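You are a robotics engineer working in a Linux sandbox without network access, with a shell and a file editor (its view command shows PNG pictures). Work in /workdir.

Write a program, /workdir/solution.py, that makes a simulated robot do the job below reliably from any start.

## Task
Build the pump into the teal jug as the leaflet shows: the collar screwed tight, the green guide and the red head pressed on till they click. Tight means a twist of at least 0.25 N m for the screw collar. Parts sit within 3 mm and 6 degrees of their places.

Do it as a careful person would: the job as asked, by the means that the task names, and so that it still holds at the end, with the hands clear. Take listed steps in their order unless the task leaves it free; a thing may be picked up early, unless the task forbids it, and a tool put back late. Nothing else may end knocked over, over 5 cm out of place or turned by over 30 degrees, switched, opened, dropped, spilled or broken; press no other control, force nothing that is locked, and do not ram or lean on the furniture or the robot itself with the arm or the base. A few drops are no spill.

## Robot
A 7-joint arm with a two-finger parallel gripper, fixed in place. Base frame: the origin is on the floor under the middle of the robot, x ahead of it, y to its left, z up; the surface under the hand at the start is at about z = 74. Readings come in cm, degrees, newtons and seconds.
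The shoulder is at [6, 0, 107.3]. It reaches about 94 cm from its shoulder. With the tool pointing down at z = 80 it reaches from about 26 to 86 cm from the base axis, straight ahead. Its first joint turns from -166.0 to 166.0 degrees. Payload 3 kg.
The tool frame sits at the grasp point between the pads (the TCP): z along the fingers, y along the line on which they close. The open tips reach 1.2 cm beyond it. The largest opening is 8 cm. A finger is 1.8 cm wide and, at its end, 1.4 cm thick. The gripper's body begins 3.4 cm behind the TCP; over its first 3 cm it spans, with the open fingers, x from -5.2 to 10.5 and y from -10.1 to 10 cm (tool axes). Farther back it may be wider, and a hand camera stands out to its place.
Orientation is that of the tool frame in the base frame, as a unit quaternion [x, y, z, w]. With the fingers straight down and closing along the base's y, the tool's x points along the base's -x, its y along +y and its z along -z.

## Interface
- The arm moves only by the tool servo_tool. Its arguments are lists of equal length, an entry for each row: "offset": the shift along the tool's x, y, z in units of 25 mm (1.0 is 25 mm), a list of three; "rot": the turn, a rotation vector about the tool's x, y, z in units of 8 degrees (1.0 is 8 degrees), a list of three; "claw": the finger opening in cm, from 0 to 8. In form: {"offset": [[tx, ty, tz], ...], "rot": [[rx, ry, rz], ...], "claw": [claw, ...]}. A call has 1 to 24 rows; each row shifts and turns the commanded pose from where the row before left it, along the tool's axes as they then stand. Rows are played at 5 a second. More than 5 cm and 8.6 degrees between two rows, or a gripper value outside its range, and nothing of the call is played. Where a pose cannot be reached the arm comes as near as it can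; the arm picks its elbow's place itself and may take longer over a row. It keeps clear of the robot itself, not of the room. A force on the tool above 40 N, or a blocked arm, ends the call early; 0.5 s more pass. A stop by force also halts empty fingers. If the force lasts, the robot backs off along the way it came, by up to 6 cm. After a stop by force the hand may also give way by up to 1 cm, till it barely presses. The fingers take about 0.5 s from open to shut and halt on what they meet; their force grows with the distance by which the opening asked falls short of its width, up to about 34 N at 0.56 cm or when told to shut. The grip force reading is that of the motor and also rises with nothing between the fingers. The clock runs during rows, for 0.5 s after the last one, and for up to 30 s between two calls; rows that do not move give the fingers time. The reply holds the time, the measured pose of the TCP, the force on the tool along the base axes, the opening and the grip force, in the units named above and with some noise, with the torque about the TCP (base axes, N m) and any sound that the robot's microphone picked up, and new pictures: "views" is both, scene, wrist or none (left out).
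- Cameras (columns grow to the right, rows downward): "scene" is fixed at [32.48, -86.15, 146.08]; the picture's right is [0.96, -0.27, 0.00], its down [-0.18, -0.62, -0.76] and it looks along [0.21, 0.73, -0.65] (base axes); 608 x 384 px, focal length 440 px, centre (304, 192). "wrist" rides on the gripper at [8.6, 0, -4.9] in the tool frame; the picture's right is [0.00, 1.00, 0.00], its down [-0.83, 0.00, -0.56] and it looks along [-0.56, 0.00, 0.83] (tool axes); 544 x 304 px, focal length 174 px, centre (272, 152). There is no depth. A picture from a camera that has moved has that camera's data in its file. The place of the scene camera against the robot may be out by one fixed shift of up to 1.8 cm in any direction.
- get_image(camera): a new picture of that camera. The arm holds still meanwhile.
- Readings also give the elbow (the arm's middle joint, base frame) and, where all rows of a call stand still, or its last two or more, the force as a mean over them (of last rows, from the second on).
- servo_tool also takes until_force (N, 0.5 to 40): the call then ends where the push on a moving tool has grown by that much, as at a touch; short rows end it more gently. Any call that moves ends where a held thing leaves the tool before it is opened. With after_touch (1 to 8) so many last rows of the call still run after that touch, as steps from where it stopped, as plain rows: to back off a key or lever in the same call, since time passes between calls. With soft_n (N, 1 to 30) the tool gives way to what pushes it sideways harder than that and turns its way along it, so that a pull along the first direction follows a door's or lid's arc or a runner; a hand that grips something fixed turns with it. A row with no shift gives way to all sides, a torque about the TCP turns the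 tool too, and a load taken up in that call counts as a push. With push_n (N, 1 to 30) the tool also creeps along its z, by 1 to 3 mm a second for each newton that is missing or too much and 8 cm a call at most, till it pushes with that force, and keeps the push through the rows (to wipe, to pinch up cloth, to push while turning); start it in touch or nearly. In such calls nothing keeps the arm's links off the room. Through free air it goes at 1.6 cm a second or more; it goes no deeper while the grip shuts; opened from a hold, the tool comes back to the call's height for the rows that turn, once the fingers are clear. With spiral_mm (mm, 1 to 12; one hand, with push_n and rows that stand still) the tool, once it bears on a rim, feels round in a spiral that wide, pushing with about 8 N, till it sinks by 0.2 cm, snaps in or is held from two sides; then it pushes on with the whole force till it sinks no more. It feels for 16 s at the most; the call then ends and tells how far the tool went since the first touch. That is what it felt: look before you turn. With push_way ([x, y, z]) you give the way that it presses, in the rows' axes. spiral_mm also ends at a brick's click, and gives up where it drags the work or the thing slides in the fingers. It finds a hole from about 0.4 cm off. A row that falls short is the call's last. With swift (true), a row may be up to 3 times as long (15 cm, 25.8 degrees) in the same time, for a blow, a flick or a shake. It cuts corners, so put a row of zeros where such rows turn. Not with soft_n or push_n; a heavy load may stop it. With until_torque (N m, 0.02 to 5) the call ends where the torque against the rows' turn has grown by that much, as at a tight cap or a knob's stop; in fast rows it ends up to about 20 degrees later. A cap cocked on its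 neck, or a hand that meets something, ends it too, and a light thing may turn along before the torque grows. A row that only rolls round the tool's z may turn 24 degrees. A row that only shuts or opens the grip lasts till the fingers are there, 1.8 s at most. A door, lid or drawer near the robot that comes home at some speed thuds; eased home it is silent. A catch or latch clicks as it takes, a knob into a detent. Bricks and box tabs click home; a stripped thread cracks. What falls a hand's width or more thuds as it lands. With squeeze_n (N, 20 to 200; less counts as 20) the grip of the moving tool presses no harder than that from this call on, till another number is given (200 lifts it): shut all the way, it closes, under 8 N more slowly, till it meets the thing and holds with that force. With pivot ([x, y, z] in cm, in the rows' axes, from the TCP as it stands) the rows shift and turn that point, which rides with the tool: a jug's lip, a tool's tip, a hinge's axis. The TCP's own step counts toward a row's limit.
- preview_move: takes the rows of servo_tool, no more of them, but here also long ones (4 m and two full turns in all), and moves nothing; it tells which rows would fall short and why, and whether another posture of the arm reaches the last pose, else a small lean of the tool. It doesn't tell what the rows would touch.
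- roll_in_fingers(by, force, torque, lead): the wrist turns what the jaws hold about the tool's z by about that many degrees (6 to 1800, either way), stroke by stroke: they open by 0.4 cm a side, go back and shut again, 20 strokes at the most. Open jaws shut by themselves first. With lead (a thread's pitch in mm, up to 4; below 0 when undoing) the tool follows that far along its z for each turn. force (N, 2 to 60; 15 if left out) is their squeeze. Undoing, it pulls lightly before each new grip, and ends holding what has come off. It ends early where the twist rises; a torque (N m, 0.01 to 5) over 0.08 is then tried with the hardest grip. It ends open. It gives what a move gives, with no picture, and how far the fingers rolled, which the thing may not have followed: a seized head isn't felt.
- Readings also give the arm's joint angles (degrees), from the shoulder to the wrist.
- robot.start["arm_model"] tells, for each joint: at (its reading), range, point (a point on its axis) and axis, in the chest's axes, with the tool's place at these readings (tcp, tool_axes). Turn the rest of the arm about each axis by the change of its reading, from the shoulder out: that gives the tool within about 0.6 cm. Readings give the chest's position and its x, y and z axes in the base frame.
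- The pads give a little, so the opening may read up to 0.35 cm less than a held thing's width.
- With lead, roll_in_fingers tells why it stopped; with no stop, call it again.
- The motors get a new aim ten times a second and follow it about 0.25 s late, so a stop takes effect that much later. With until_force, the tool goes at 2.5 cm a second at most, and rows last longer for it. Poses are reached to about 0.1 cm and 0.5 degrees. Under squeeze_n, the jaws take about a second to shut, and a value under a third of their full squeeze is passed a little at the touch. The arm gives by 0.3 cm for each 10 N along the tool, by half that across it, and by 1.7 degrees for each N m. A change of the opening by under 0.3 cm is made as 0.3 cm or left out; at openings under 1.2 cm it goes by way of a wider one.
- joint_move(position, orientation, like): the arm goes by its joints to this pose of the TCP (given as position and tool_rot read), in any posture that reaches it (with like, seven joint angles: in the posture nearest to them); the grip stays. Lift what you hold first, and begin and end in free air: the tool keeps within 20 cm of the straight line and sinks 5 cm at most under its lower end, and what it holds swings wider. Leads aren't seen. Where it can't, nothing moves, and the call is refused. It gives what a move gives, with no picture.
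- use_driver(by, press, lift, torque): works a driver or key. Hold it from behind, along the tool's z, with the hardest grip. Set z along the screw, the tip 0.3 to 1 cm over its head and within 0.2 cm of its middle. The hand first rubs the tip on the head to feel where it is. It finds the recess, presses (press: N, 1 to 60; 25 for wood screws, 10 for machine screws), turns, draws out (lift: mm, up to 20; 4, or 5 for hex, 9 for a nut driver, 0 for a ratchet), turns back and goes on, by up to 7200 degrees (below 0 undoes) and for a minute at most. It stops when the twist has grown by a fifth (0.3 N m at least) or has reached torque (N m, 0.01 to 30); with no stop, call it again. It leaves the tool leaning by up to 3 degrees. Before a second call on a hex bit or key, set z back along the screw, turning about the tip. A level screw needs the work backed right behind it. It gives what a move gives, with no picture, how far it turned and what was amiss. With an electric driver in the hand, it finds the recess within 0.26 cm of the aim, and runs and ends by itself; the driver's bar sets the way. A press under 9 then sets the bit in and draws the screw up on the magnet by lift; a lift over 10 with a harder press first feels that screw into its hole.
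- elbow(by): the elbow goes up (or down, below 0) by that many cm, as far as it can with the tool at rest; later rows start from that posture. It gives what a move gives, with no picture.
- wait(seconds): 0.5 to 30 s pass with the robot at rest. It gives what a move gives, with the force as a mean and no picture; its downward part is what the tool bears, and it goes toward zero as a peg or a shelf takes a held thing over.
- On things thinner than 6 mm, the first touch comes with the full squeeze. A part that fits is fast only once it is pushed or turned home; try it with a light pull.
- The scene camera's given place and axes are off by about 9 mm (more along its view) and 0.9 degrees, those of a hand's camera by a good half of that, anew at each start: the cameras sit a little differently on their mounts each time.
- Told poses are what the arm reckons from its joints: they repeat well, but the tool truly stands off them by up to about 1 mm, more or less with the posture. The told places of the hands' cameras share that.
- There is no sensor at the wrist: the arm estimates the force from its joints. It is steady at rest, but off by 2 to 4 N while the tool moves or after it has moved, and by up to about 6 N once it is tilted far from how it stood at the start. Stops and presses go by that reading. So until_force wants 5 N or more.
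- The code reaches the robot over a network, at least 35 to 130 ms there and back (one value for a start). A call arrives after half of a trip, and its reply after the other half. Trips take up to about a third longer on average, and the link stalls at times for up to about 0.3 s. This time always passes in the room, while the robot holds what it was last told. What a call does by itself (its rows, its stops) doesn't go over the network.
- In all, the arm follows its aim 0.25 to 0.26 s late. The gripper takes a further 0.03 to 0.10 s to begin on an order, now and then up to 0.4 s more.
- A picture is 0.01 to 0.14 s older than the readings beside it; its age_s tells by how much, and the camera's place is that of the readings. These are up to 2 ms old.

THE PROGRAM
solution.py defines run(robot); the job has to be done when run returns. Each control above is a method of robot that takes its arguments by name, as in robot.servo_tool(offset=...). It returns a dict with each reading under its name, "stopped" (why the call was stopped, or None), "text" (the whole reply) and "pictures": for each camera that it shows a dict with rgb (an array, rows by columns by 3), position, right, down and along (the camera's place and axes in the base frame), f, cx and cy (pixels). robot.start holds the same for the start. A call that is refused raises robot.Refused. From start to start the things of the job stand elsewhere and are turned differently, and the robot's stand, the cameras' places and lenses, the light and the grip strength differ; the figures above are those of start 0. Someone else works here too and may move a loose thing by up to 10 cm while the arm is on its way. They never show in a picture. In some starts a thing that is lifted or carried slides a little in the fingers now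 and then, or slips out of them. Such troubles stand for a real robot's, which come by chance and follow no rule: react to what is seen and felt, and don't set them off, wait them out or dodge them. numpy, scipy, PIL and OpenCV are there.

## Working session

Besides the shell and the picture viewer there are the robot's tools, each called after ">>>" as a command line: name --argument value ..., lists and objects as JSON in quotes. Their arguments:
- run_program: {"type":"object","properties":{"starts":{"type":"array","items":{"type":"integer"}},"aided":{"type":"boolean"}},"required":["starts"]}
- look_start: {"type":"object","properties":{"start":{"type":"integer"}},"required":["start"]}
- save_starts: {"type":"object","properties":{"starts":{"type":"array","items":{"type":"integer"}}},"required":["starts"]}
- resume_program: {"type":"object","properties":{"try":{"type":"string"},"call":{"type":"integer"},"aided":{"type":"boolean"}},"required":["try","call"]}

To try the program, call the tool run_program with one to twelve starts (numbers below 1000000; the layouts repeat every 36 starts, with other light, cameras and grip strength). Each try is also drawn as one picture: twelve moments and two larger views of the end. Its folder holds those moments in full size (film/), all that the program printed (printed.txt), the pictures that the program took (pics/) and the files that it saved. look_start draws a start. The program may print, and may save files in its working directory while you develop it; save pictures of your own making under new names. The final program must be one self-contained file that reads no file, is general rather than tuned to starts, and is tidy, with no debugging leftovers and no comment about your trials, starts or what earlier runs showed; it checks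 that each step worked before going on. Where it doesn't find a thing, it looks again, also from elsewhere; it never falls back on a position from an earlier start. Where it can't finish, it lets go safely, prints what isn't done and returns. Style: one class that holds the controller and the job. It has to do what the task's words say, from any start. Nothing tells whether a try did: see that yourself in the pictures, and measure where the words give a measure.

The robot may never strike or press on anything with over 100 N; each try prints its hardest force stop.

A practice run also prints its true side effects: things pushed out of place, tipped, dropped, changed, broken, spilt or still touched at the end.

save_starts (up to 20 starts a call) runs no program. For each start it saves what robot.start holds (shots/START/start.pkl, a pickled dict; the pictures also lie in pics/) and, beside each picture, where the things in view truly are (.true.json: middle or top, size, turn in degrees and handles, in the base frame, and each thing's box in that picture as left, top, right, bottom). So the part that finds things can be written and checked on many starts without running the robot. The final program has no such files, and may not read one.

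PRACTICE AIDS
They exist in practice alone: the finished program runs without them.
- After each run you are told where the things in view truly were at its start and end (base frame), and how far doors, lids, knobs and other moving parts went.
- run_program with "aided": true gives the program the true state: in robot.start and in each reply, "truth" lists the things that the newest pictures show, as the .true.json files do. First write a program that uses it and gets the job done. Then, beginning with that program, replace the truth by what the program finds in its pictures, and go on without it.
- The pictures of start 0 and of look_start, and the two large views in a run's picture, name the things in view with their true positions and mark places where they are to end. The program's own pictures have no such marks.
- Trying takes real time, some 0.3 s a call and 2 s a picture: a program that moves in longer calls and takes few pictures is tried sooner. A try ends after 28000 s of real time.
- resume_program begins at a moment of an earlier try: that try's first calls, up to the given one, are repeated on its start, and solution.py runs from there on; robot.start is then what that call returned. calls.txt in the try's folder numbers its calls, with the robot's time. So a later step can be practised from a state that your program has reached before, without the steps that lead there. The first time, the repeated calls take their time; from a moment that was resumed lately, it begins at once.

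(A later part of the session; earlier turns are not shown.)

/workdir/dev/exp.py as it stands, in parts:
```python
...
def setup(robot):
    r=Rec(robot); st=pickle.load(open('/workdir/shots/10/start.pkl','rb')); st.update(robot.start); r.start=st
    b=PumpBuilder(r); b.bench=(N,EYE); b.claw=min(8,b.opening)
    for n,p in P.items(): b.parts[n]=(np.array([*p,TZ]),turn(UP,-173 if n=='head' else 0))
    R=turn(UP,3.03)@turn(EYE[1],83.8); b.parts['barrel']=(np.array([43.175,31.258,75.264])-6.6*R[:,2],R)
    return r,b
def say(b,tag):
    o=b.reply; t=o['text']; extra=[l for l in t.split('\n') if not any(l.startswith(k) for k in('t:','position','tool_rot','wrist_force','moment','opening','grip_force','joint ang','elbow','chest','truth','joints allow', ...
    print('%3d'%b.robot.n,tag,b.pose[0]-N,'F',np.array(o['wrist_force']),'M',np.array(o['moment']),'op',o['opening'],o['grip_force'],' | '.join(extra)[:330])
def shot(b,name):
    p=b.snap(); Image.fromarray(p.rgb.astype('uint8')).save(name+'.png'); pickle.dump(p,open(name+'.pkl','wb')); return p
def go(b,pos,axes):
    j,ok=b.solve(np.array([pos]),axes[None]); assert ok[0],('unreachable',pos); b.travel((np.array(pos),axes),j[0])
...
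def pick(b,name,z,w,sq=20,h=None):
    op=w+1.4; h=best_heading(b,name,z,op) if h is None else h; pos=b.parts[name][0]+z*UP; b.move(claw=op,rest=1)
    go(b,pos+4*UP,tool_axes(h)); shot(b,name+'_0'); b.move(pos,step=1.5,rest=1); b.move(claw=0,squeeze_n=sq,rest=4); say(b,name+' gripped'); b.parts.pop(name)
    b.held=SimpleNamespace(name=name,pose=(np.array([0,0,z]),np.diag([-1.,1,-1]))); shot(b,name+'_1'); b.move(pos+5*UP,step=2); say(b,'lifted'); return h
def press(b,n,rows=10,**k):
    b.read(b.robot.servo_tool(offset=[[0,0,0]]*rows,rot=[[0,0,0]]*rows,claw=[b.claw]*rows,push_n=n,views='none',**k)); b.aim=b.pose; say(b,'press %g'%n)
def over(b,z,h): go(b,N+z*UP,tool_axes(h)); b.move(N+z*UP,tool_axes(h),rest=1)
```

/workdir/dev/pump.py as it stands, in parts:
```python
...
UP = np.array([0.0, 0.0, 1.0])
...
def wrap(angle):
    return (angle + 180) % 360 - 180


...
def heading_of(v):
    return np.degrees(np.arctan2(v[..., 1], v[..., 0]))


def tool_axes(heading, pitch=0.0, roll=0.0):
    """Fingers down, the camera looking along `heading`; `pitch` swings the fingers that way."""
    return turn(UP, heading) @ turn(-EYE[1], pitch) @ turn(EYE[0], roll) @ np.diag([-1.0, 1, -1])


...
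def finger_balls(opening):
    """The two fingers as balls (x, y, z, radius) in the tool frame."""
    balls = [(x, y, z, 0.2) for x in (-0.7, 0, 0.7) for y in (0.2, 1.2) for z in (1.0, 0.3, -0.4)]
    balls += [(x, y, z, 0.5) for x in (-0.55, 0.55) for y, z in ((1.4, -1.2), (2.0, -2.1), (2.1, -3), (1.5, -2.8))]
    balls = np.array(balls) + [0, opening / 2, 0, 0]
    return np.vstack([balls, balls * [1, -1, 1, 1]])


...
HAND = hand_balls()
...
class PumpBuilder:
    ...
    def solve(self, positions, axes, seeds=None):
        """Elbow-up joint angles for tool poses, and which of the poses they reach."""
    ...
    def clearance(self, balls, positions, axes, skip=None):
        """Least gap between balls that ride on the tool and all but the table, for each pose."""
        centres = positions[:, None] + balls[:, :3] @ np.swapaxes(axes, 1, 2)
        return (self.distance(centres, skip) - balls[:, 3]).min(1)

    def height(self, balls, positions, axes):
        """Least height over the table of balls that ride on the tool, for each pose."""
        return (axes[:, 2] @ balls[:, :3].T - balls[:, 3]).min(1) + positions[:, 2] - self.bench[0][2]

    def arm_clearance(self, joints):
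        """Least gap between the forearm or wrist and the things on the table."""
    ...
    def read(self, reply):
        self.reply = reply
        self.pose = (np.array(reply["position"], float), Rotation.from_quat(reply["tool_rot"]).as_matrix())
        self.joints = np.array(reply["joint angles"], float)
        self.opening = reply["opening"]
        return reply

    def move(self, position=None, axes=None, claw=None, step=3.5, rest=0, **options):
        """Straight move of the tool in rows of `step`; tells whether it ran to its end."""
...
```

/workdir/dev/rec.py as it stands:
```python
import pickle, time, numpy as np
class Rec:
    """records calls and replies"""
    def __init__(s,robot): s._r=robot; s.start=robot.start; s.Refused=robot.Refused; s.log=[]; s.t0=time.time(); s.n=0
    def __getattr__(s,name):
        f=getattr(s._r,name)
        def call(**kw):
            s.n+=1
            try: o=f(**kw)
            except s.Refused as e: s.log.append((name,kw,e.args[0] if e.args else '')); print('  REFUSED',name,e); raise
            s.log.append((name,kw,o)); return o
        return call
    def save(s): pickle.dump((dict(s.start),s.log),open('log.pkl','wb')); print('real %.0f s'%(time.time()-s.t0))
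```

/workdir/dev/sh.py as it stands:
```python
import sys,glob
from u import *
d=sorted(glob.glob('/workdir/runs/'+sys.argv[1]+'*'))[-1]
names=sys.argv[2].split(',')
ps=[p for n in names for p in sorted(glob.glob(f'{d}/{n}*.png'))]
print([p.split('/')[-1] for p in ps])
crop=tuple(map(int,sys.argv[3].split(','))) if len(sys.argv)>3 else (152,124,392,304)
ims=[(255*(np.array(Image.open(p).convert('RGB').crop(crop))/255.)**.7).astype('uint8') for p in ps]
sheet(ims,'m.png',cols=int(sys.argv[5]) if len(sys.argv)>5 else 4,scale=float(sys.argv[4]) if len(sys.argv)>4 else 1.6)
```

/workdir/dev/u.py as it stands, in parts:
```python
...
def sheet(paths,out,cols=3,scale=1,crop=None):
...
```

View /workdir/dev/m.png

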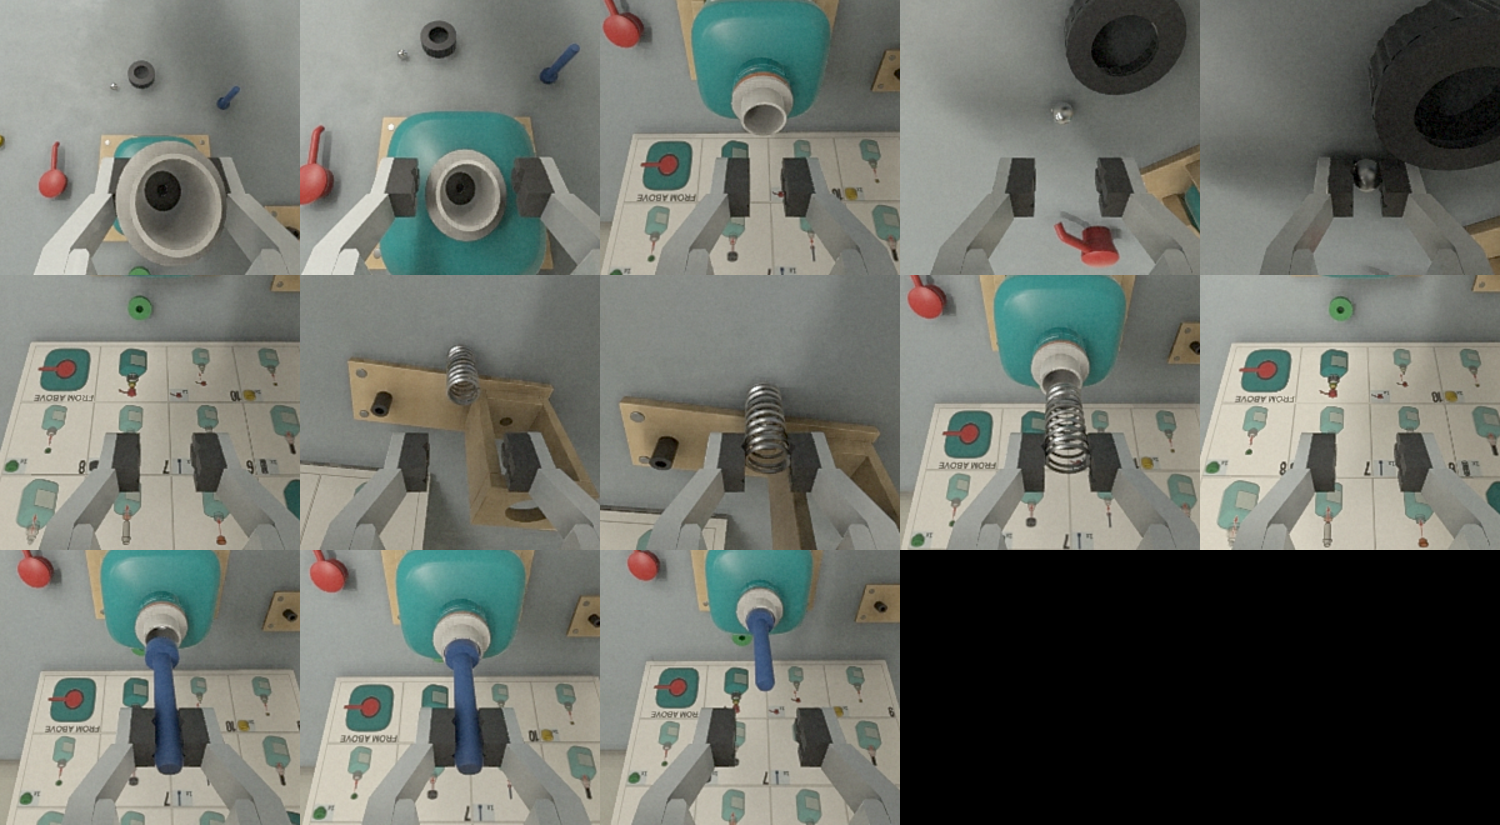

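```bash
cd /workdir/dev && python sh.py 015 ball_3,spring_3 212,0,332,90 5 2; cp m.png m1.png; python sh.py 015 piston_[24],spring_2 222,110,322,210 4 3; python -c "
from u import *
sheet(['m1.png','m.png'],'m.png',cols=1)"
```

```text
['ball_3.png', 'spring_3.png']
['piston_2.png', 'piston_4.png', 'spring_2.png']
```

View /workdir/dev/m.png

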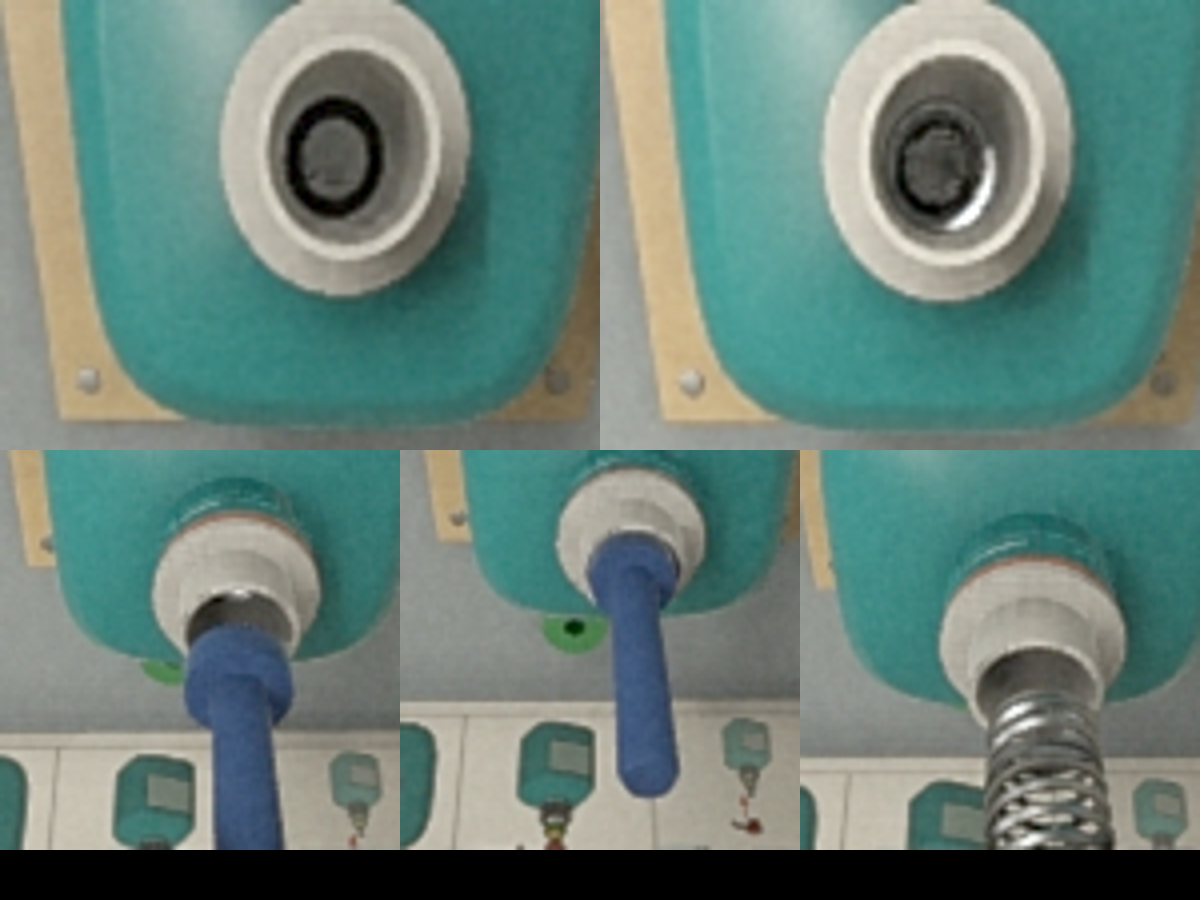

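```bash
cd /workdir && sed -n 104,107p runs/015_start10/calls.txt && cat > solution.py <<'E'
import sys
sys.path.insert(0,'/workdir/dev')
from exp import *
def tr(b,cam='wrist'):
    for t in b.robot.log[-1][2].get('truth',[]):
        if np.hypot(t['centre'][0]-61.8,t['centre'][1]-10)<3: print('     ',t['name'],t['centre'],t['tilt'],t['yaw'],t['foot_top_z'])
def run(robot):
    r,b=setup(robot); b.claw=0; b.stack=[(1.9,14),(1.3,15.5),(.6,22)]
    for n in('seal','barrel','ball','spring','piston'): b.parts.pop(n)
    for z in np.arange(20.6,17.3,-.3):
        b.move(N+z*UP,tool_axes(0),rest=3); print('%.1f'%z,b.pose[0]-N,b.reply['mean force'])
        if b.reply['mean force'][2]>25: break
    shot(b,'p1'); tr(b)
    b.move(claw=2.6,rest=4); b.move(b.aim[0]+4*UP); shot(b,'p2'); tr(b)
    pick(b,'collar',1.9,4.7,sq=30); over(b,25,0); shot(b,'c2'); b.move(N+18.5*UP,step=1,until_force=6); say(b,'down'); b.move(N+14*UP,step=.3,until_force=6); say(b,'down'); shot(b,'c3'); tr(b)
E
```

```text
104 142.5 s get_image
105 144.7 s servo_tool
106 144.7 s get_image
107 146.6 s servo_tool
```

>>> resume_program --try "015_start10" --call 105 --aided true

```text
start 10: the program ran to its end; ended at 183 s after 31 calls; force stops 0; side effects: pp collar is still touched; picture: runs/016_start10/film.png
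truly, at the start (base frame, cm): neck seal middle [57.0, 26.3, 74.7], turned 136.0 degrees; pump barrel middle [42.9, 31.4, 75.3], turned 90.0 degrees; valve ball middle [46.4, 3.0, 74.6], turned 7.0 degrees; pump spring middle [63.4, 33.1, 76.0], turned 124.0 degrees; pump piston middle [49.5, 21.6, 77.5], turned 104.0 degrees; dose ring middle [55.7, -15.0, 74.6], turned -119.0 degrees; screw collar middle [44.3, 7.7, 75.0], turned 167.0 degrees; stem guide middle [73.0, 7.9, 74.8], turned -101.0 degrees; pump head middle [59.7, -4.7, 75.2], turned -173.0 degrees; teal quart jug middle [61.8, 10.0, 81.0], turned -90.0 degrees
truly, at the end (base frame, cm): neck seal middle [62.0, 10.0, 86.9], turned 157.0 degrees; pump barrel middle [62.0, 10.0, 82.8], turned -125.0 degrees; pump piston middle [61.9, 10.0, 90.1], turned 102.0 degrees; dose ring middle [55.7, -15.0, 74.6], turned -119.0 degrees; screw collar middle [61.8, 10.0, 89.4], turned 166.0 degrees; pump head middle [59.7, -4.7, 75.2], turned -173.0 degrees; teal quart jug middle [61.9, 10.0, 81.0], turned -90.0 degrees; pump leaflet middle [88.3, 11.9, 87.3], turned -90.0 degrees
20.6 [ 0.08 -0.06 20.94] [2.45, 2.73, 7.7]
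20.3 [ 0.03  0.03 20.39] [0.94, 1.26, 9.13]
20.0 [ 0.07  0.05 20.16] [-1.18, 1.87, 11.23]
19.7 [ 0.01  0.04 19.94] [0.49, 2.42, 11.82]
19.4 [ 0.05  0.06 19.63] [-0.91, 1.54, 10.55]
19.1 [ 0.03  0.05 19.38] [0.03, 0.8, 10.96]
18.8 [ 0.06  0.05 18.97] [-0.79, 0.87, 10.73]
18.5 [ 0.05  0.05 18.78] [0.39, 1.78, 12.19]
18.2 [ 0.06  0.04 18.57] [-0.69, 2.72, 14.89]
17.9 [ 0.11  0.03 18.54] [-1.93, 2.74, 25.06]
      neck seal [62.0, 10.0, 86.9] 0 157.0 [86.2, 87.7]
      pump barrel [61.9, 10.0, 82.8] 0 -125.0 [76.2, 89.4]
      pump piston [61.9, 10.0, 90.1] 0 102.0 [86.6, 93.6]
      teal quart jug [61.9, 10.0, 81.0] 0 -90.0 [74.6, 87.4]
      neck seal [62.0, 10.0, 86.9] 0 157.0 [86.2, 87.7]
      pump barrel [62.0, 10.0, 82.8] 0 -125.0 [76.2, 89.4]
      pump piston [61.9, 10.0, 90.2] 0 102.0 [86.7, 93.7]
      teal quart jug [61.9, 10.0, 81.0] 0 -90.0 [74.6, 87.4]
collar heading 0.0 gap 4.30
 21 collar gripped [-17.5   -2.27   1.89] F [-1.2  1.8  3.7] M [-0.18 -0.05  0.21] op 4.55 29.7 
 23 lifted [-17.49  -2.28   6.93] F [-0.5  0.8  0.3] M [-0.21  0.14  0.23] op 4.55 29.6 
 29 down [-0.03  0.04 18.51] F [-0.3  0.2  2.8] M [0.   0.06 0.13] op 4.55 29.0 
 30 down [ 0.02  0.07 16.3 ] F [1.2 2.1 1.5] M [ 0.    0.42 -0.02] op 4.55 30.0 stopped in row 10: the force on the tool changed by as much as was asked; the commanded pose now lies on the row's line, as far along as the tool got
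      neck seal [62.0, 10.0, 86.9] 0 157.0 [86.2, 87.7]
      pump barrel [62.0, 10.0, 82.8] 0 -125.0 [76.2, 89.4]
      pump piston [61.9, 10.0, 90.1] 0 102.0 [86.6, 93.6]
      screw collar [61.8, 10.0, 89.4] 0 166.0 [88.4, 90.4]
      teal quart jug [61.9, 10.0, 81.0] 0 -90.0 [74.6, 87.4]
```

```bash
cd /workdir && tail -2 runs/016_start10/calls.txt && cat >> dev/exp.py <<'E'
def tr(b,only=None):
    for t in b.robot.log[-1][2].get('truth',[]):
        if np.hypot(t['centre'][0]-61.8,t['centre'][1]-10)<3 and (not only or any(o in t['name'] for o in only.split())): print('     ',t['name'],t['centre'],t['tilt'],t['yaw'],t['foot_top_z'])
def probe(b,zs,h,lim=15):
    for z in zs:
        b.move(N+z*UP,tool_axes(h),rest=3); print('%.1f'%z,b.pose[0]-N,b.reply['mean force'],b.reply['moment'],b.reply.get('heard',''))
        if b.reply['mean force'][2]>lim: break
def roll(b,**k):
    b.read(b.robot.roll_in_fingers(**k)); b.aim=b.pose; say(b,'roll %s'%k); print('    heading %.1f'%wrap(heading_of(b.pose[1][:,1])-90),[x for x in b.reply if x not in('text','t','position','tool_rot','wrist_force','moment','opening','grip_force','joint angles','elbow')])
E
cat > solution.py <<'E'
import sys
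sys.path.insert(0,'/workdir/dev')
from exp import *
def run(robot):
    r,b=setup(robot); b.claw=0; b.stack=[(1.9,14),(1.3,15.5),(.6,22)]
    for n in('seal','barrel','ball','spring','piston','collar'): b.parts.pop(n)
    probe(b,np.arange(16.2,14,-.2),0,12); shot(b,'c4'); tr(b,'collar')
    press(b,10,spiral_mm=3); shot(b,'c5'); tr(b,'collar')
E
```

```text
135 183.2 s servo_tool
136 183.2 s get_image
```

>>> resume_program --try "016_start10" --call 136 --aided true

```text
start 10: the program ran to its end; ended at 206 s after 7 calls; force stops 0; side effects: pp collar is still touched; pp piston is still touched; picture: runs/017_start10/film.png
truly, at the start (base frame, cm): neck seal middle [57.0, 26.3, 74.7], turned 136.0 degrees; pump barrel middle [42.9, 31.4, 75.3], turned 90.0 degrees; valve ball middle [46.4, 3.0, 74.6], turned 7.0 degrees; pump spring middle [63.4, 33.1, 76.0], turned 124.0 degrees; pump piston middle [49.5, 21.6, 77.5], turned 104.0 degrees; dose ring middle [55.7, -15.0, 74.6], turned -119.0 degrees; screw collar middle [44.3, 7.7, 75.0], turned 167.0 degrees; stem guide middle [73.0, 7.9, 74.8], turned -101.0 degrees; pump head middle [59.7, -4.7, 75.2], turned -173.0 degrees; teal quart jug middle [61.8, 10.0, 81.0], turned -90.0 degrees
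truly, at the end (base frame, cm): pump barrel middle [61.9, 9.9, 82.8], turned -114.0 degrees; pump piston middle [62.0, 9.9, 90.1], turned 110.0 degrees; dose ring middle [55.7, -15.0, 74.6], turned -119.0 degrees; screw collar middle [61.9, 9.8, 88.9], turned 164.0 degrees; pump head middle [59.7, -4.7, 75.2], turned -173.0 degrees; teal quart jug middle [61.9, 9.9, 81.0], turned -89.0 degrees; pump leaflet middle [88.3, 11.9, 87.3], turned -90.0 degrees
16.2 [-0.03 -0.08 16.35] [1.64, 3.74, 3.29] [-0.09, 0.34, 0.09] 
16.0 [-0.02 -0.08 16.34] [-0.24, 3.19, 7.51] [-0.09, 0.31, 0.06] 
15.8 [ 0.07 -0.08 16.25] [0.3, 4.0, 10.23] [-0.18, 0.26, 0.15] 
15.6 [ 0.12  0.01 16.23] [-1.73, 2.23, 22.0] [-0.17, 0.2, 0.17] 
      screw collar [61.9, 10.0, 88.9] 0 165.0 [87.8, 89.9]
  6 press 10 [ 0.16 -0.22 16.23] F [-2.   4.1  9.2] M [0.01 0.05 0.26] op 4.51 28.4 the tool went since the first touch: [0.03, -0.24, 0.04]
      screw collar [61.9, 9.8, 88.9] 0 164.0 [87.9, 89.9]
```

```bash
cd /workdir && cat > solution.py <<'E'
import sys
sys.path.insert(0,'/workdir/dev')
from exp import *
def run(robot):
    r,b=setup(robot); b.claw=0; b.stack=[(1.9,14),(1.3,15.5),(.6,22)]
    for n in('seal','barrel','ball','spring','piston','collar'): b.parts.pop(n)
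    shot(b,'c0'); tr(b,'collar')
    b.move(N+16.35*UP,tool_axes(0),rest=2); shot(b,'c1'); tr(b,'collar')
    b.move(claw=6,rest=4); say(b,'open'); shot(b,'c2'); tr(b)
    b.move(b.aim[0]+6*UP); go(b,N+[-2,0,19],tool_axes(0,25)); shot(b,'c3'); tr(b)
E
```

```text
(no output)
```

>>> resume_program --try "016_start10" --call 136 --aided true

```text
start 10: the program ran to its end; ended at 191 s after 10 calls; force stops 0; side effects: none; picture: runs/018_start10/film.png
truly, at the start (base frame, cm): neck seal middle [57.0, 26.3, 74.7], turned 136.0 degrees; pump barrel middle [42.9, 31.4, 75.3], turned 90.0 degrees; valve ball middle [46.4, 3.0, 74.6], turned 7.0 degrees; pump spring middle [63.4, 33.1, 76.0], turned 124.0 degrees; pump piston middle [49.5, 21.6, 77.5], turned 104.0 degrees; dose ring middle [55.7, -15.0, 74.6], turned -119.0 degrees; screw collar middle [44.3, 7.7, 75.0], turned 167.0 degrees; stem guide middle [73.0, 7.9, 74.8], turned -101.0 degrees; pump head middle [59.7, -4.7, 75.2], turned -173.0 degrees; teal quart jug middle [61.8, 10.0, 81.0], turned -90.0 degrees
truly, at the end (base frame, cm): pump barrel middle [62.0, 10.0, 82.8], turned -125.0 degrees; pump piston middle [62.0, 10.0, 90.2], turned 102.0 degrees; screw collar middle [61.7, 10.0, 88.6], turned 165.0 degrees; stem guide middle [73.0, 7.9, 74.8], turned -101.0 degrees; pump head middle [59.7, -4.7, 75.2], turned -173.0 degrees; teal quart jug middle [61.9, 10.0, 81.0], turned -90.0 degrees; pump leaflet middle [88.3, 11.9, 87.3], turned -90.0 degrees
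      screw collar [61.8, 10.0, 89.0] 1 165.0 [88.0, 90.0]
      screw collar [61.8, 10.0, 89.0] 1 165.0 [88.0, 90.0]
  4 open [-0.04  0.   16.36] F [1.  1.9 1.5] M [0.   0.36 0.07] op 6.03 0.0 
      pump barrel [62.0, 10.0, 82.8] 0 -125.0 [76.2, 89.4]
      pump piston [62.0, 10.0, 90.2] 0 102.0 [86.7, 93.7]
      screw collar [61.7, 10.0, 88.6] 15 165.0 [86.9, 90.2]
      teal quart jug [61.9, 10.0, 81.0] 0 -90.0 [74.6, 87.4]
      pump barrel [62.0, 10.0, 82.8] 0 -125.0 [76.2, 89.4]
      pump piston [62.0, 10.0, 90.2] 0 102.0 [86.7, 93.7]
      screw collar [61.7, 10.0, 88.6] 15 165.0 [86.9, 90.2]
      teal quart jug [61.9, 10.0, 81.0] 0 -90.0 [74.6, 87.4]
```

```bash
cd /workdir/dev && python sh.py 018 c 172,104,372,304 1.6 4; cp m.png m1.png; python sh.py 016 c[23],collar 172,104,372,304 1.6 4; python -c "
from u import *
sheet(['m.png','m1.png'],'m.png',cols=1)"; ls ../runs/004_start10 ../runs/006_start10 ../runs/002_start1 | head -60 | tr '\n' ' '
```

```text
['c0.png', 'c1.png', 'c2.png', 'c3.png']
['c2.png', 'c3.png', 'collar_0.png', 'collar_1.png']
../runs/002_start1: pics  ../runs/004_start10: all.json all.png calls.txt film film.png leaf00.json leaf00.png leaf01.json leaf01.png leaf02.json leaf02.png leaf03.json leaf03.png leaf10.json leaf10.png leaf11.json leaf11.png leaf12.json leaf12.png leaf13.json leaf13.png leaf20.json leaf20.png leaf21.json leaf21.png leaf22.json leaf22.png leaf23.json leaf23.png pics printed.txt solution.py  ../runs/006_start10: calls.txt film film.png hand0.json hand0.png hand1.json hand1.png hand2.json hand2.png hand3.json hand3.png hand4.json hand4.png hand5.json hand5.png hand6.json hand6.png pics printed.txt solution.py 
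```

View /workdir/dev/m.png

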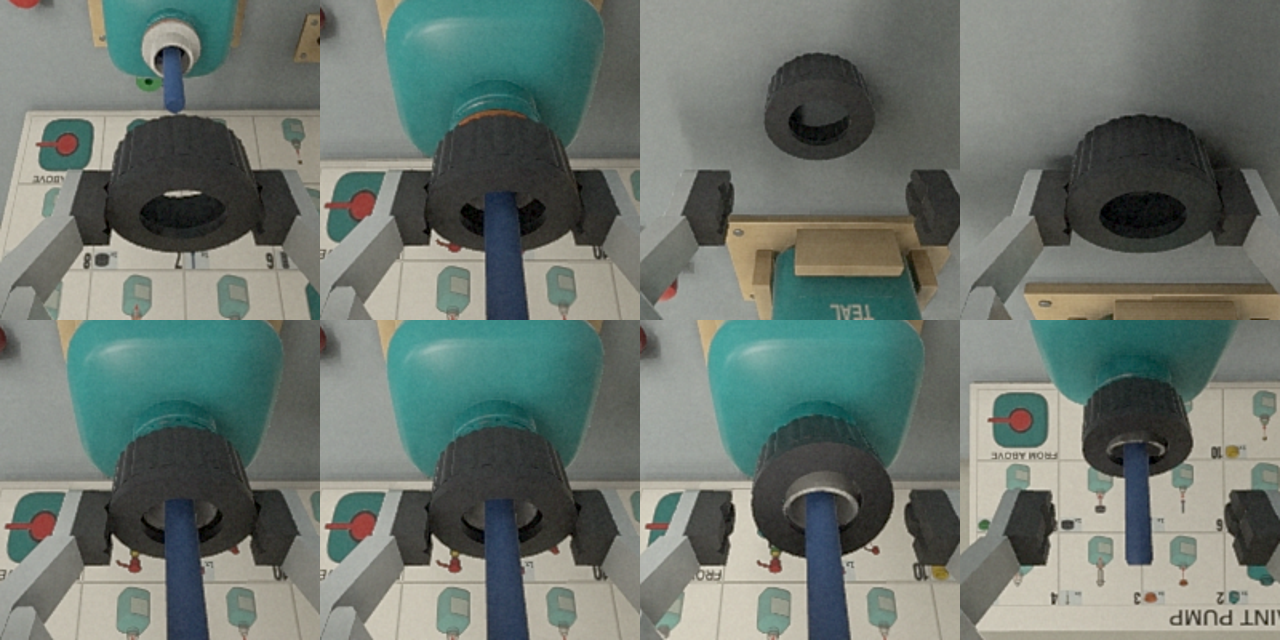

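```bash
cd /workdir/dev && python -c "
from u import *
d='../runs/004_start10/'
ims=[np.array(Image.open(d+f'leaf{k}.png').convert('RGB'))[::-1,::-1].copy() for k in ('11','12','13','20','21','22')]
sheet([(255*(m/255.)**.8).astype('uint8') for m in ims],'m.png',cols=3,scale=1.5,crop=(100,60,444,304))"
```

```text
(no output)
```

View /workdir/dev/m.png

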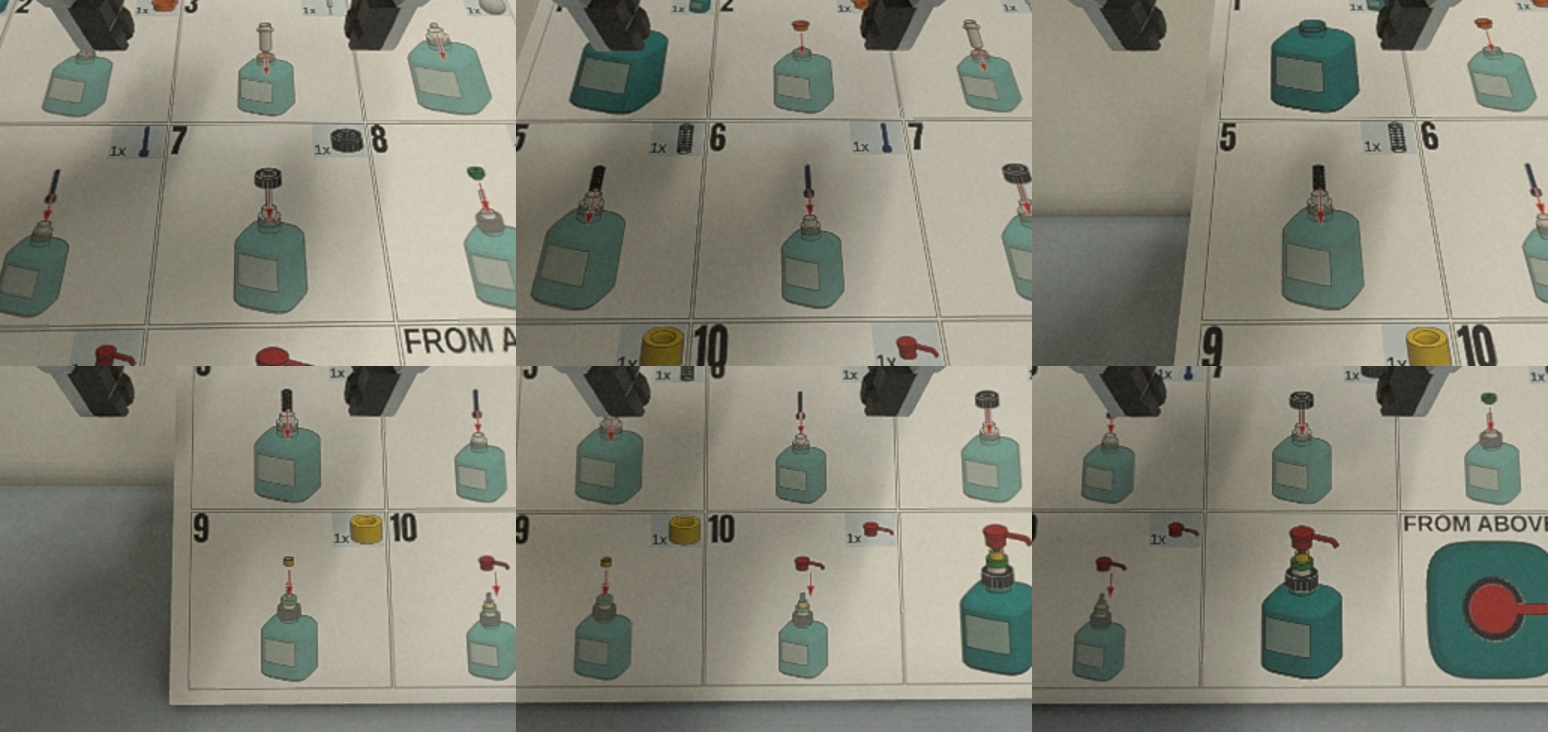

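```bash
cd /workdir && sed -n 116,121p runs/016_start10/calls.txt && cat >> dev/exp.py <<'E'
def orbit(b,h0,h1,pitch,z,contact,dz=0,step=6,**k):
    n=int(np.ceil(abs(h1-h0)/step)); A=tool_axes(h0,pitch); up=UP@A
    b.read(b.robot.servo_tool(offset=[(up*dz/n/2.5).tolist()]*n,rot=[(up*(h1-h0)/n/8).tolist()]*n,claw=[b.claw]*n,pivot=list(map(float,contact)),views='none',**k)); b.aim=b.pose
    h=wrap(heading_of(b.pose[1][:,1])-90); c=b.pose[0]+b.pose[1]@contact-N; say(b,'orbit to %.0f %s'%(h,c)); return h
E
cat > solution.py <<'E'
import sys
sys.path.insert(0,'/workdir/dev')
from exp import *
def run(robot):
    r,b=setup(robot); b.stack=[(1.9,14),(1.3,15.5),(.6,20)]
    for n in('seal','barrel','ball','spring','piston'): b.parts.pop(n)
    C=np.array([.3,0,.4]); pitch=-35
    for h in range(-120,241,20):
        A=tool_axes(h,pitch); pos=N+13.6*UP-A@C; j,ok=b.solve(pos[None],A[None]); 
        pp=b.parts['collar'][0]+1.25*UP-A@C; balls=np.vstack([HAND,finger_balls(6)])
        print(h,ok,j[0].round(),b.arm_clearance(j),b.clearance(balls,pos[None],A[None]),'pick',b.solve(pp[None],A[None])[1],b.clearance(balls,pp[None],A[None],skip='collar'),b.height(balls,pp[None],A[None]))
    A=tool_axes(180,pitch); pos=b.parts['collar'][0]+1.25*UP-A@C
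    b.move(claw=6.2); go(b,pos+4*UP,A); b.move(pos,step=1.5,rest=1); b.move(claw=0,squeeze_n=30,rest=4); say(b,'gripped'); p=b.parts.pop('collar')
    b.held=SimpleNamespace(name='collar',pose=((p[0]-pos)@A,A.T)); shot(b,'c1'); b.move(pos+5*UP,step=2)
    at=lambda z:N+(z+1.25)*UP-A@C
    go(b,at(21),A); shot(b,'c2'); tr(b,'collar'); b.move(at(14.6),step=1,until_force=8); say(b,'down'); shot(b,'c3'); tr(b,'collar')
    for z in np.arange(14.3,11.8,-.25):
        b.move(at(z),A,rest=3); print('%.2f'%z,b.pose[0]-at(0),b.reply['mean force'],b.reply['moment'],b.reply.get('heard',''))
        if b.reply['mean force'][2]>9: break
    shot(b,'c4'); tr(b)
E
```

```text
116 158.2 s get_image
117 160.6 s servo_tool
118 161.6 s servo_tool
119 161.6 s get_image
120 162.9 s servo_tool
121 163.8 s servo_tool
```

>>> resume_program --try "016_start10" --call 119 --aided true

```text
start 10: the program crashed; ended at 163 s after 1 calls; force stops 0; side effects: none; picture: runs/019_start10/film.png
truly, at the start (base frame, cm): neck seal middle [57.0, 26.3, 74.7], turned 136.0 degrees; pump barrel middle [42.9, 31.4, 75.3], turned 90.0 degrees; valve ball middle [46.4, 3.0, 74.6], turned 7.0 degrees; pump spring middle [63.4, 33.1, 76.0], turned 124.0 degrees; pump piston middle [49.5, 21.6, 77.5], turned 104.0 degrees; dose ring middle [55.7, -15.0, 74.6], turned -119.0 degrees; screw collar middle [44.3, 7.7, 75.0], turned 167.0 degrees; stem guide middle [73.0, 7.9, 74.8], turned -101.0 degrees; pump head middle [59.7, -4.7, 75.2], turned -173.0 degrees; teal quart jug middle [61.8, 10.0, 81.0], turned -90.0 degrees
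truly, at the end (base frame, cm): neck seal middle [62.0, 10.0, 86.9], turned 157.0 degrees; pump barrel middle [62.0, 10.0, 82.8], turned -125.0 degrees; pump piston middle [61.9, 10.0, 90.2], turned 102.0 degrees; dose ring middle [55.7, -15.0, 74.6], turned -119.0 degrees; screw collar middle [44.3, 7.7, 75.0], turned 167.0 degrees; stem guide middle [73.0, 7.9, 74.8], turned -101.0 degrees; pump head middle [59.7, -4.7, 75.2], turned -173.0 degrees; teal quart jug middle [61.9, 10.0, 81.0], turned -90.0 degrees; pump leaflet middle [88.3, 11.9, 87.3], turned -90.0 degrees
-120 [ True] [ -2.  18.  10. 130.  70.  26.  64.] [9.02] [0.54] pick [ True] [4.12] [-0.02]
-100 [ True] [ -4.  20.   8. 125.  54.  40.  59.] [9.02] [0.54] pick [ True] [3.34] [-0.02]
-80 [ True] [ -5.  24.   7. 118.  42.  53.  51.] [9.02] [0.54] pick [ True] [1.35] [-0.02]
-60 [ True] [ -4.  29.   5. 109.  31.  64.  42.] [9.02] [0.54] pick [ True] [0.01] [-0.02]
-40 [ True] [ -1.  33.   4. 100.  22.  75.  32.] [9.02] [0.54] pick [ True] [-0.15] [-0.02]
-20 [ True] [ 3. 37.  2. 93. 13. 83. 20.] [9.02] [0.54] pick [ True] [0.65] [-0.02]
0 [ True] [ 8. 39.  1. 89.  4. 87.  7.] [9.02] [0.54] pick [ True] [-1.48] [-0.02]
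20 [ True] [12. 39. -1. 89. -4. 87. -7.] [9.02] [0.54] pick [ True] [-0.54] [-0.02]
40 [ True] [ 17.  37.  -2.  93. -13.  83. -20.] [9.02] [0.54] pick [ True] [-0.81] [-0.02]
60 [ True] [ 21.  33.  -4. 100. -22.  75. -32.] [9.02] [0.54] pick [ True] [-0.17] [-0.02]
80 [ True] [ 24.  29.  -5. 109. -31.  64. -42.] [9.02] [0.54] pick [ True] [1.11] [-0.02]
100 [ True] [ 25.  24.  -7. 118. -42.  53. -51.] [9.02] [0.54] pick [ True] [2.25] [-0.02]
120 [ True] [ 24.  20.  -8. 125. -54.  40. -59.] [9.02] [0.54] pick [ True] [4.12] [-0.02]
140 [ True] [ 23.  18. -11. 130. -69.  26. -65.] [9.02] [0.54] pick [ True] [4.12] [-0.02]
160 [False] [  67.   31.  -50.  141.   11.   -8. -145.] [9.02] [0.54] pick [False] [4.12] [-0.02]
180 [ True] [  28.   21.  -13.  143.   18.  -18. -181.] [9.02] [0.54] pick [False] [4.12] [-0.02]
200 [ True] [  -8.   21.   13.  143.  -18.  -18. -179.] [9.02] [0.54] pick [False] [4.12] [-0.02]
220 [ True] [ -47.   31.   48.  140.  -25.   -7. -203.] [9.02] [0.54] pick [False] [4.12] [-0.02]
240 [ True] [ -2.  18.  10. 130.  70.  26.  64.] [9.02] [0.54] pick [ True] [4.12] [-0.02]
Traceback (most recent call last):
  File "solution.py", line 13, in run
    b.move(claw=6.2); go(b,pos+4*UP,A); b.move(pos,step=1.5,rest=1); b.move(claw=0,squeeze_n=30,rest=4); say(b,'gripped'); p=b.parts.pop('collar')
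                      ~~^^^^^^^^^^^^^^
  File "/workdir/dev/exp.py", line 20, in go
    j,ok=b.solve(np.array([pos]),axes[None]); assert ok[0],('unreachable',pos); b.travel((np.array(pos),axes),j[0])
                                                     ~~^^^
AssertionError: ('unreachable', array([43.99,  7.63, 79.34]))
```

```bash
cd /workdir && cat > solution.py <<'E'
import sys
sys.path.insert(0,'/workdir/dev')
from exp import *
def run(robot):
    r,b=setup(robot); b.stack=[(1.9,14),(1.3,15.5),(.6,20)]
    for n in('seal','barrel','ball','spring','piston'): b.parts.pop(n)
    C=np.array([.3,0,.4]); pitch=-35
    A=tool_axes(110,pitch); pos=b.parts['collar'][0]+1.55*UP-A@C
    b.move(claw=6.2); go(b,pos+4*UP,A); b.move(pos,step=1.5,rest=1); b.move(claw=0,squeeze_n=30,rest=4); say(b,'gripped'); p=b.parts.pop('collar')
    b.held=SimpleNamespace(name='collar',pose=((p[0]-pos)@A,A.T)); shot(b,'c1'); b.move(pos+5*UP,step=2)
    at=lambda z:N+(z+1.55)*UP-A@C
    go(b,at(21),A); shot(b,'c2'); tr(b,'collar'); b.move(at(14.6),step=1,until_force=8); say(b,'down'); shot(b,'c3'); tr(b,'collar')
    for z in np.arange(14.3,11.8,-.25):
        b.move(at(z),A,rest=3); print('%.2f'%z,b.pose[0]-at(0),b.reply['mean force'],b.reply['moment'],b.reply.get('heard',''))
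        if b.reply['mean force'][2]>9: break
    shot(b,'c4'); tr(b)
E
```

```text
(no output)
```

>>> resume_program --try "016_start10" --call 119 --aided true

```text
start 10: the program ran to its end; ended at 188 s after 21 calls; force stops 0; side effects: pp collar is still touched; picture: runs/020_start10/film.png
truly, at the start (base frame, cm): neck seal middle [57.0, 26.3, 74.7], turned 136.0 degrees; pump barrel middle [42.9, 31.4, 75.3], turned 90.0 degrees; valve ball middle [46.4, 3.0, 74.6], turned 7.0 degrees; pump spring middle [63.4, 33.1, 76.0], turned 124.0 degrees; pump piston middle [49.5, 21.6, 77.5], turned 104.0 degrees; dose ring middle [55.7, -15.0, 74.6], turned -119.0 degrees; screw collar middle [44.3, 7.7, 75.0], turned 167.0 degrees; stem guide middle [73.0, 7.9, 74.8], turned -101.0 degrees; pump head middle [59.7, -4.7, 75.2], turned -173.0 degrees; teal quart jug middle [61.8, 10.0, 81.0], turned -90.0 degrees
truly, at the end (base frame, cm): pump barrel middle [61.9, 10.0, 82.8], turned -125.0 degrees; pump piston middle [61.8, 10.0, 90.2], turned 101.0 degrees; dose ring middle [55.7, -15.0, 74.6], turned -119.0 degrees; screw collar middle [61.9, 10.0, 88.2], turned 166.0 degrees; stem guide middle [73.0, 7.9, 74.8], turned -101.0 degrees; pump head middle [59.7, -4.7, 75.2], turned -173.0 degrees; teal quart jug middle [61.9, 10.0, 81.0], turned -90.0 degrees; pump leaflet middle [88.3, 11.9, 87.3], turned -90.0 degrees
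  5 gripped [-17.66  -1.73   1.71] F [-1.8  3.3  5.2] M [0.19 0.07 0.07] op 4.66 28.9 
      screw collar [61.8, 10.0, 95.9] 0 167.0 [94.9, 96.9]
 12 down [-0.2   0.46 16.27] F [0.8 4.6 3.6] M [0.03 0.24 0.06] op 4.66 29.2 
      screw collar [61.9, 10.0, 89.5] 0 167.0 [88.5, 90.5]
14.30 [-0.04  0.01 14.26] [0.52, 4.02, 3.3] [-0.05, 0.16, 0.1] 
14.05 [-0.04 -0.01 14.02] [0.05, 4.21, 3.26] [-0.07, 0.12, 0.05] 
13.80 [-0.04  0.01 13.8 ] [0.06, 3.65, 4.0] [-0.06, 0.25, 0.01] 
13.55 [-0.04  0.01 13.57] [1.18, 3.27, 5.0] [0.1, 0.24, -0.08] 
13.30 [-0.01  0.01 13.32] [1.16, 2.68, 5.03] [0.14, 0.27, -0.04] 
13.05 [-0.03 -0.02 13.17] [-1.01, 1.67, 8.27] [0.21, 0.15, -0.01] 
12.80 [-0.03 -0.02 13.17] [-2.82, 0.98, 14.51] [0.17, 0.21, -0.01] 
      pump barrel [61.9, 10.0, 82.8] 0 -125.0 [76.2, 89.4]
      pump piston [61.8, 10.0, 90.2] 0 101.0 [86.7, 93.7]
      screw collar [61.9, 10.0, 88.2] 0 166.0 [87.2, 89.2]
      teal quart jug [61.9, 10.0, 81.0] 0 -90.0 [74.6, 87.4]
```

```bash
cd /workdir && cat > solution.py <<'E'
import sys
sys.path.insert(0,'/workdir/dev')
from exp import *
def run(robot):
    r,b=setup(robot); b.stack=[(1.9,14),(1.3,15.5),(.6,20)]; b.claw=0
    for n in('seal','barrel','ball','spring','piston','collar'): b.parts.pop(n)
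    C=np.array([.3,0,.4]); pitch=-35
    down=(-UP@tool_axes(0,pitch)).tolist(); h=110
    for stroke in range(5):
        for k in range(4):
            h=orbit(b,h,max(h-60,-110),pitch,0,C,step=7,push_n=7,push_way=down,until_torque=.5)
            if b.reply['stopped']: break
        stop=b.reply['stopped']
        z=(b.pose[0]+b.pose[1]@C-N)[2]
        b.move(claw=6,rest=3); shot(b,'c%d'%stroke); tr(b,'collar jug')
        if stop: break
        A=tool_axes(h,pitch); b.move(N+(z+.03)*UP-A@C,A)
        h=orbit(b,h,-30,pitch,0,C,step=8);h=orbit(b,h,120,pitch,0,C,step=8); A=tool_axes(120,pitch); b.move(N+z*UP-A@C,A); b.move(claw=0,squeeze_n=30,rest=3); h=120
E
```

```text
(no output)
```

>>> resume_program --try "020_start10" --call 140 --aided true

```text
start 10: the program ran to its end; ended at 279 s after 47 calls; force stops 0; side effects: none; picture: runs/021_start10/film.png
truly, at the start (base frame, cm): neck seal middle [57.0, 26.3, 74.7], turned 136.0 degrees; pump barrel middle [42.9, 31.4, 75.3], turned 90.0 degrees; valve ball middle [46.4, 3.0, 74.6], turned 7.0 degrees; pump spring middle [63.4, 33.1, 76.0], turned 124.0 degrees; pump piston middle [49.5, 21.6, 77.5], turned 104.0 degrees; dose ring middle [55.7, -15.0, 74.6], turned -119.0 degrees; screw collar middle [44.3, 7.7, 75.0], turned 167.0 degrees; stem guide middle [73.0, 7.9, 74.8], turned -101.0 degrees; pump head middle [59.7, -4.7, 75.2], turned -173.0 degrees; teal quart jug middle [61.8, 10.0, 81.0], turned -90.0 degrees
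truly, at the end (base frame, cm): pump barrel middle [61.8, 10.1, 82.8], turned -128.0 degrees; pump piston middle [61.8, 10.1, 90.2], turned 99.0 degrees; dose ring middle [55.7, -15.0, 74.6], turned -119.0 degrees; screw collar middle [61.8, 10.0, 87.4], turned -21.0 degrees; stem guide middle [73.0, 7.9, 74.8], turned -101.0 degrees; pump head middle [59.7, -4.7, 75.2], turned -173.0 degrees; teal quart jug middle [61.8, 10.0, 81.0], turned -93.0 degrees; pump leaflet middle [88.3, 11.9, 87.3], turned -90.0 degrees
 4.6  6.8] M [-0.4   0.11  0.33] op 4.62 29.7 
 14 orbit to -60 [-0.07  0.16 14.38] [ 0.17 -0.25 14.53] F [-5.1  5.   8.5] M [-0.23  0.33  0.23] op 4.62 29.6 
 15 orbit to -110 [ 0.    0.14 14.33] [-0.16 -0.31 14.48] F [1.  3.2 6.5] M [0.01 0.4  0.22] op 4.62 29.4 
      screw collar [61.9, 10.0, 87.8] 0 77.0 [86.8, 88.8]
      teal quart jug [61.9, 10.0, 81.0] 0 -92.0 [74.6, 87.4]
 19 orbit to -30 [ 0.03 -0.23 14.16] [ 0.44 -0.47 14.32] F [ 0.   1.  -1.6] M [0.07 0.34 0.37] op 6.03 0.2 
 20 orbit to 120 [ 0.04 -0.18 14.13] [-0.2   0.23 14.28] F [-0.4  3.1  1.7] M [-0.13  0.    0.04] op 6.03 0.1 
 23 orbit to 60 [-0.07  0.05 14.3 ] [ 0.17  0.46 14.46] F [-4.7  3.1  4.5] M [ 0.07 -0.08  0.3 ] op 4.59 28.9 
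 24 orbit to 0 [-0.09  0.11 14.24] [ 0.39  0.11 14.4 ] F [-7.5  1.5  7.1] M [-0.04 -0.01  0.3 ] op 4.59 28.7 
 25 orbit to -60 [-0.07  0.14 14.2 ] [ 0.17 -0.27 14.35] F [-4.4  2.7  7.7] M [-0.02  0.1   0.21] op 4.55 29.1 
 26 orbit to -110 [-0.03  0.13 14.14] [-0.19 -0.32 14.29] F [-4.3  3.1  7.2] M [-0.28 -0.05  0.01] op 4.55 29.1 
      screw collar [61.9, 10.0, 87.6] 0 -153.0 [86.6, 88.6]
      teal quart jug [61.9, 10.0, 81.0] 0 -92.0 [74.6, 87.4]
 30 orbit to -30 [ 0.06 -0.12 13.85] [ 0.48 -0.36 14.01] F [-1.1  0.6 -0.8] M [0.08 0.04 0.28] op 5.96 0.0 
 31 orbit to 120 [-0.01 -0.11 13.92] [-0.24  0.3  14.07] F [-0.3  3.6  1.8] M [-0.23  0.13  0.13] op 5.96 0.0 
 34 orbit to 60 [-0.12  0.01 14.04] [ 0.12  0.42 14.2 ] F [-7.5  5.1  6.7] M [-0.5   0.1   0.34] op 4.66 29.5 
 35 orbit to 0 [-0.14  0.1  14.01] [ 0.34  0.1  14.16] F [-9.  3.  6.] M [-0.19  0.17  0.22] op 4.66 29.1 
 36 orbit to -60 [-0.08  0.13 13.93] [ 0.16 -0.28 14.08] F [-8.5  2.6  6.7] M [-0.11  0.1   0.16] op 4.66 29.1 
 37 orbit to -110 [-0.07  0.1  13.83] [-0.23 -0.35 13.98] F [-5.   2.1  6.7] M [-0.13  0.16  0.55] op 4.7 30.1 
      screw collar [61.8, 10.0, 87.4] 0 -19.0 [86.4, 88.4]
      teal quart jug [61.8, 10.0, 81.0] 0 -95.0 [74.6, 87.4]
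 41 orbit to -31 [ 0.1  -0.13 13.73] [ 0.51 -0.37 13.88] F [ 0.9  0.1 -0.8] M [0.26 0.27 0.21] op 5.99 0.0 
 42 orbit to 120 [ 0.12 -0.09 13.71] [-0.11  0.32 13.87] F [-0.9  2.6  0.9] M [-0.16 -0.02 -0.06] op 5.99 0.0 
 45 orbit to 113 [-0.12  0.12 13.74] [-0.3   0.56 13.9 ] F [-3.   6.1  1.8] M [-0.25 -0.19  0.08] op 4.55 27.4 stopped in row 3: the torque grew by the amount asked; the commanded pose is now the measured one
      screw collar [61.8, 10.0, 87.4] 0 -21.0 [86.4, 88.4]
      teal quart jug [61.8, 10.0, 81.0] 0 -93.0 [74.6, 87.4]
```

```bash
cd /workdir/dev && head -14 ../runs/021_start10/printed.txt | cut -c1-170; python sh.py 021 c 152,104,392,304 1.3 5
```

```text
  1 orbit to 50 [-0.08 -0.   14.71] [ 0.23  0.36 14.86] F [-5.7  0.2  8.8] M [0.  0.  0.3] op 4.66 29.4 
  2 orbit to -10 [-0.1   0.06 14.68] [ 0.37 -0.02 14.84] F [-6.3  3.4  8. ] M [-0.06  0.03  0.27] op 4.66 28.4 
  3 orbit to -70 [-0.04  0.08 14.59] [ 0.13 -0.37 14.74] F [0.8 5.6 8.2] M [-0.28  0.19  0.15] op 4.66 28.8 
  4 orbit to -110 [-0.02  0.05 14.56] [-0.18 -0.4  14.71] F [0.  3.3 6.3] M [0.19 0.19 0.39] op 4.66 29.1 
      screw collar [61.9, 10.0, 88.0] 0 -54.0 [87.0, 89.0]
      teal quart jug [61.9, 10.0, 81.0] 0 -91.0 [74.6, 87.4]
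  8 orbit to -30 [-0.03 -0.13 14.35] [ 0.38 -0.37 14.51] F [-0.7  1.7 -1. ] M [0.01 0.11 0.27] op 5.96 0.0 
  9 orbit to 120 [-0.07 -0.05 14.39] [-0.31  0.36 14.54] F [0.1 1.  2.6] M [0.2  0.15 0.16] op 5.96 0.0 
 12 orbit to 60 [-0.09  0.03 14.47] [ 0.15  0.44 14.63] F [-6.7  3.   5.9] M [-0.05 -0.18  0.22] op 4.62 29.2 
 13 orbit to -0 [-0.11  0.07 14.46] [ 0.37  0.07 14.62] F [-9.7  4.6  6.8] M [-0.4   0.11  0.33] op 4.62 29.7 
 14 orbit to -60 [-0.07  0.16 14.38] [ 0.17 -0.25 14.53] F [-5.1  5.   8.5] M [-0.23  0.33  0.23] op 4.62 29.6 
 15 orbit to -110 [ 0.    0.14 14.33] [-0.16 -0.31 14.48] F [1.  3.2 6.5] M [0.01 0.4  0.22] op 4.62 29.4 
      screw collar [61.9, 10.0, 87.8] 0 77.0 [86.8, 88.8]
      teal quart jug [61.9, 10.0, 81.0] 0 -92.0 [74.6, 87.4]
['c0.png', 'c1.png', 'c2.png', 'c3.png', 'c4.png']
```

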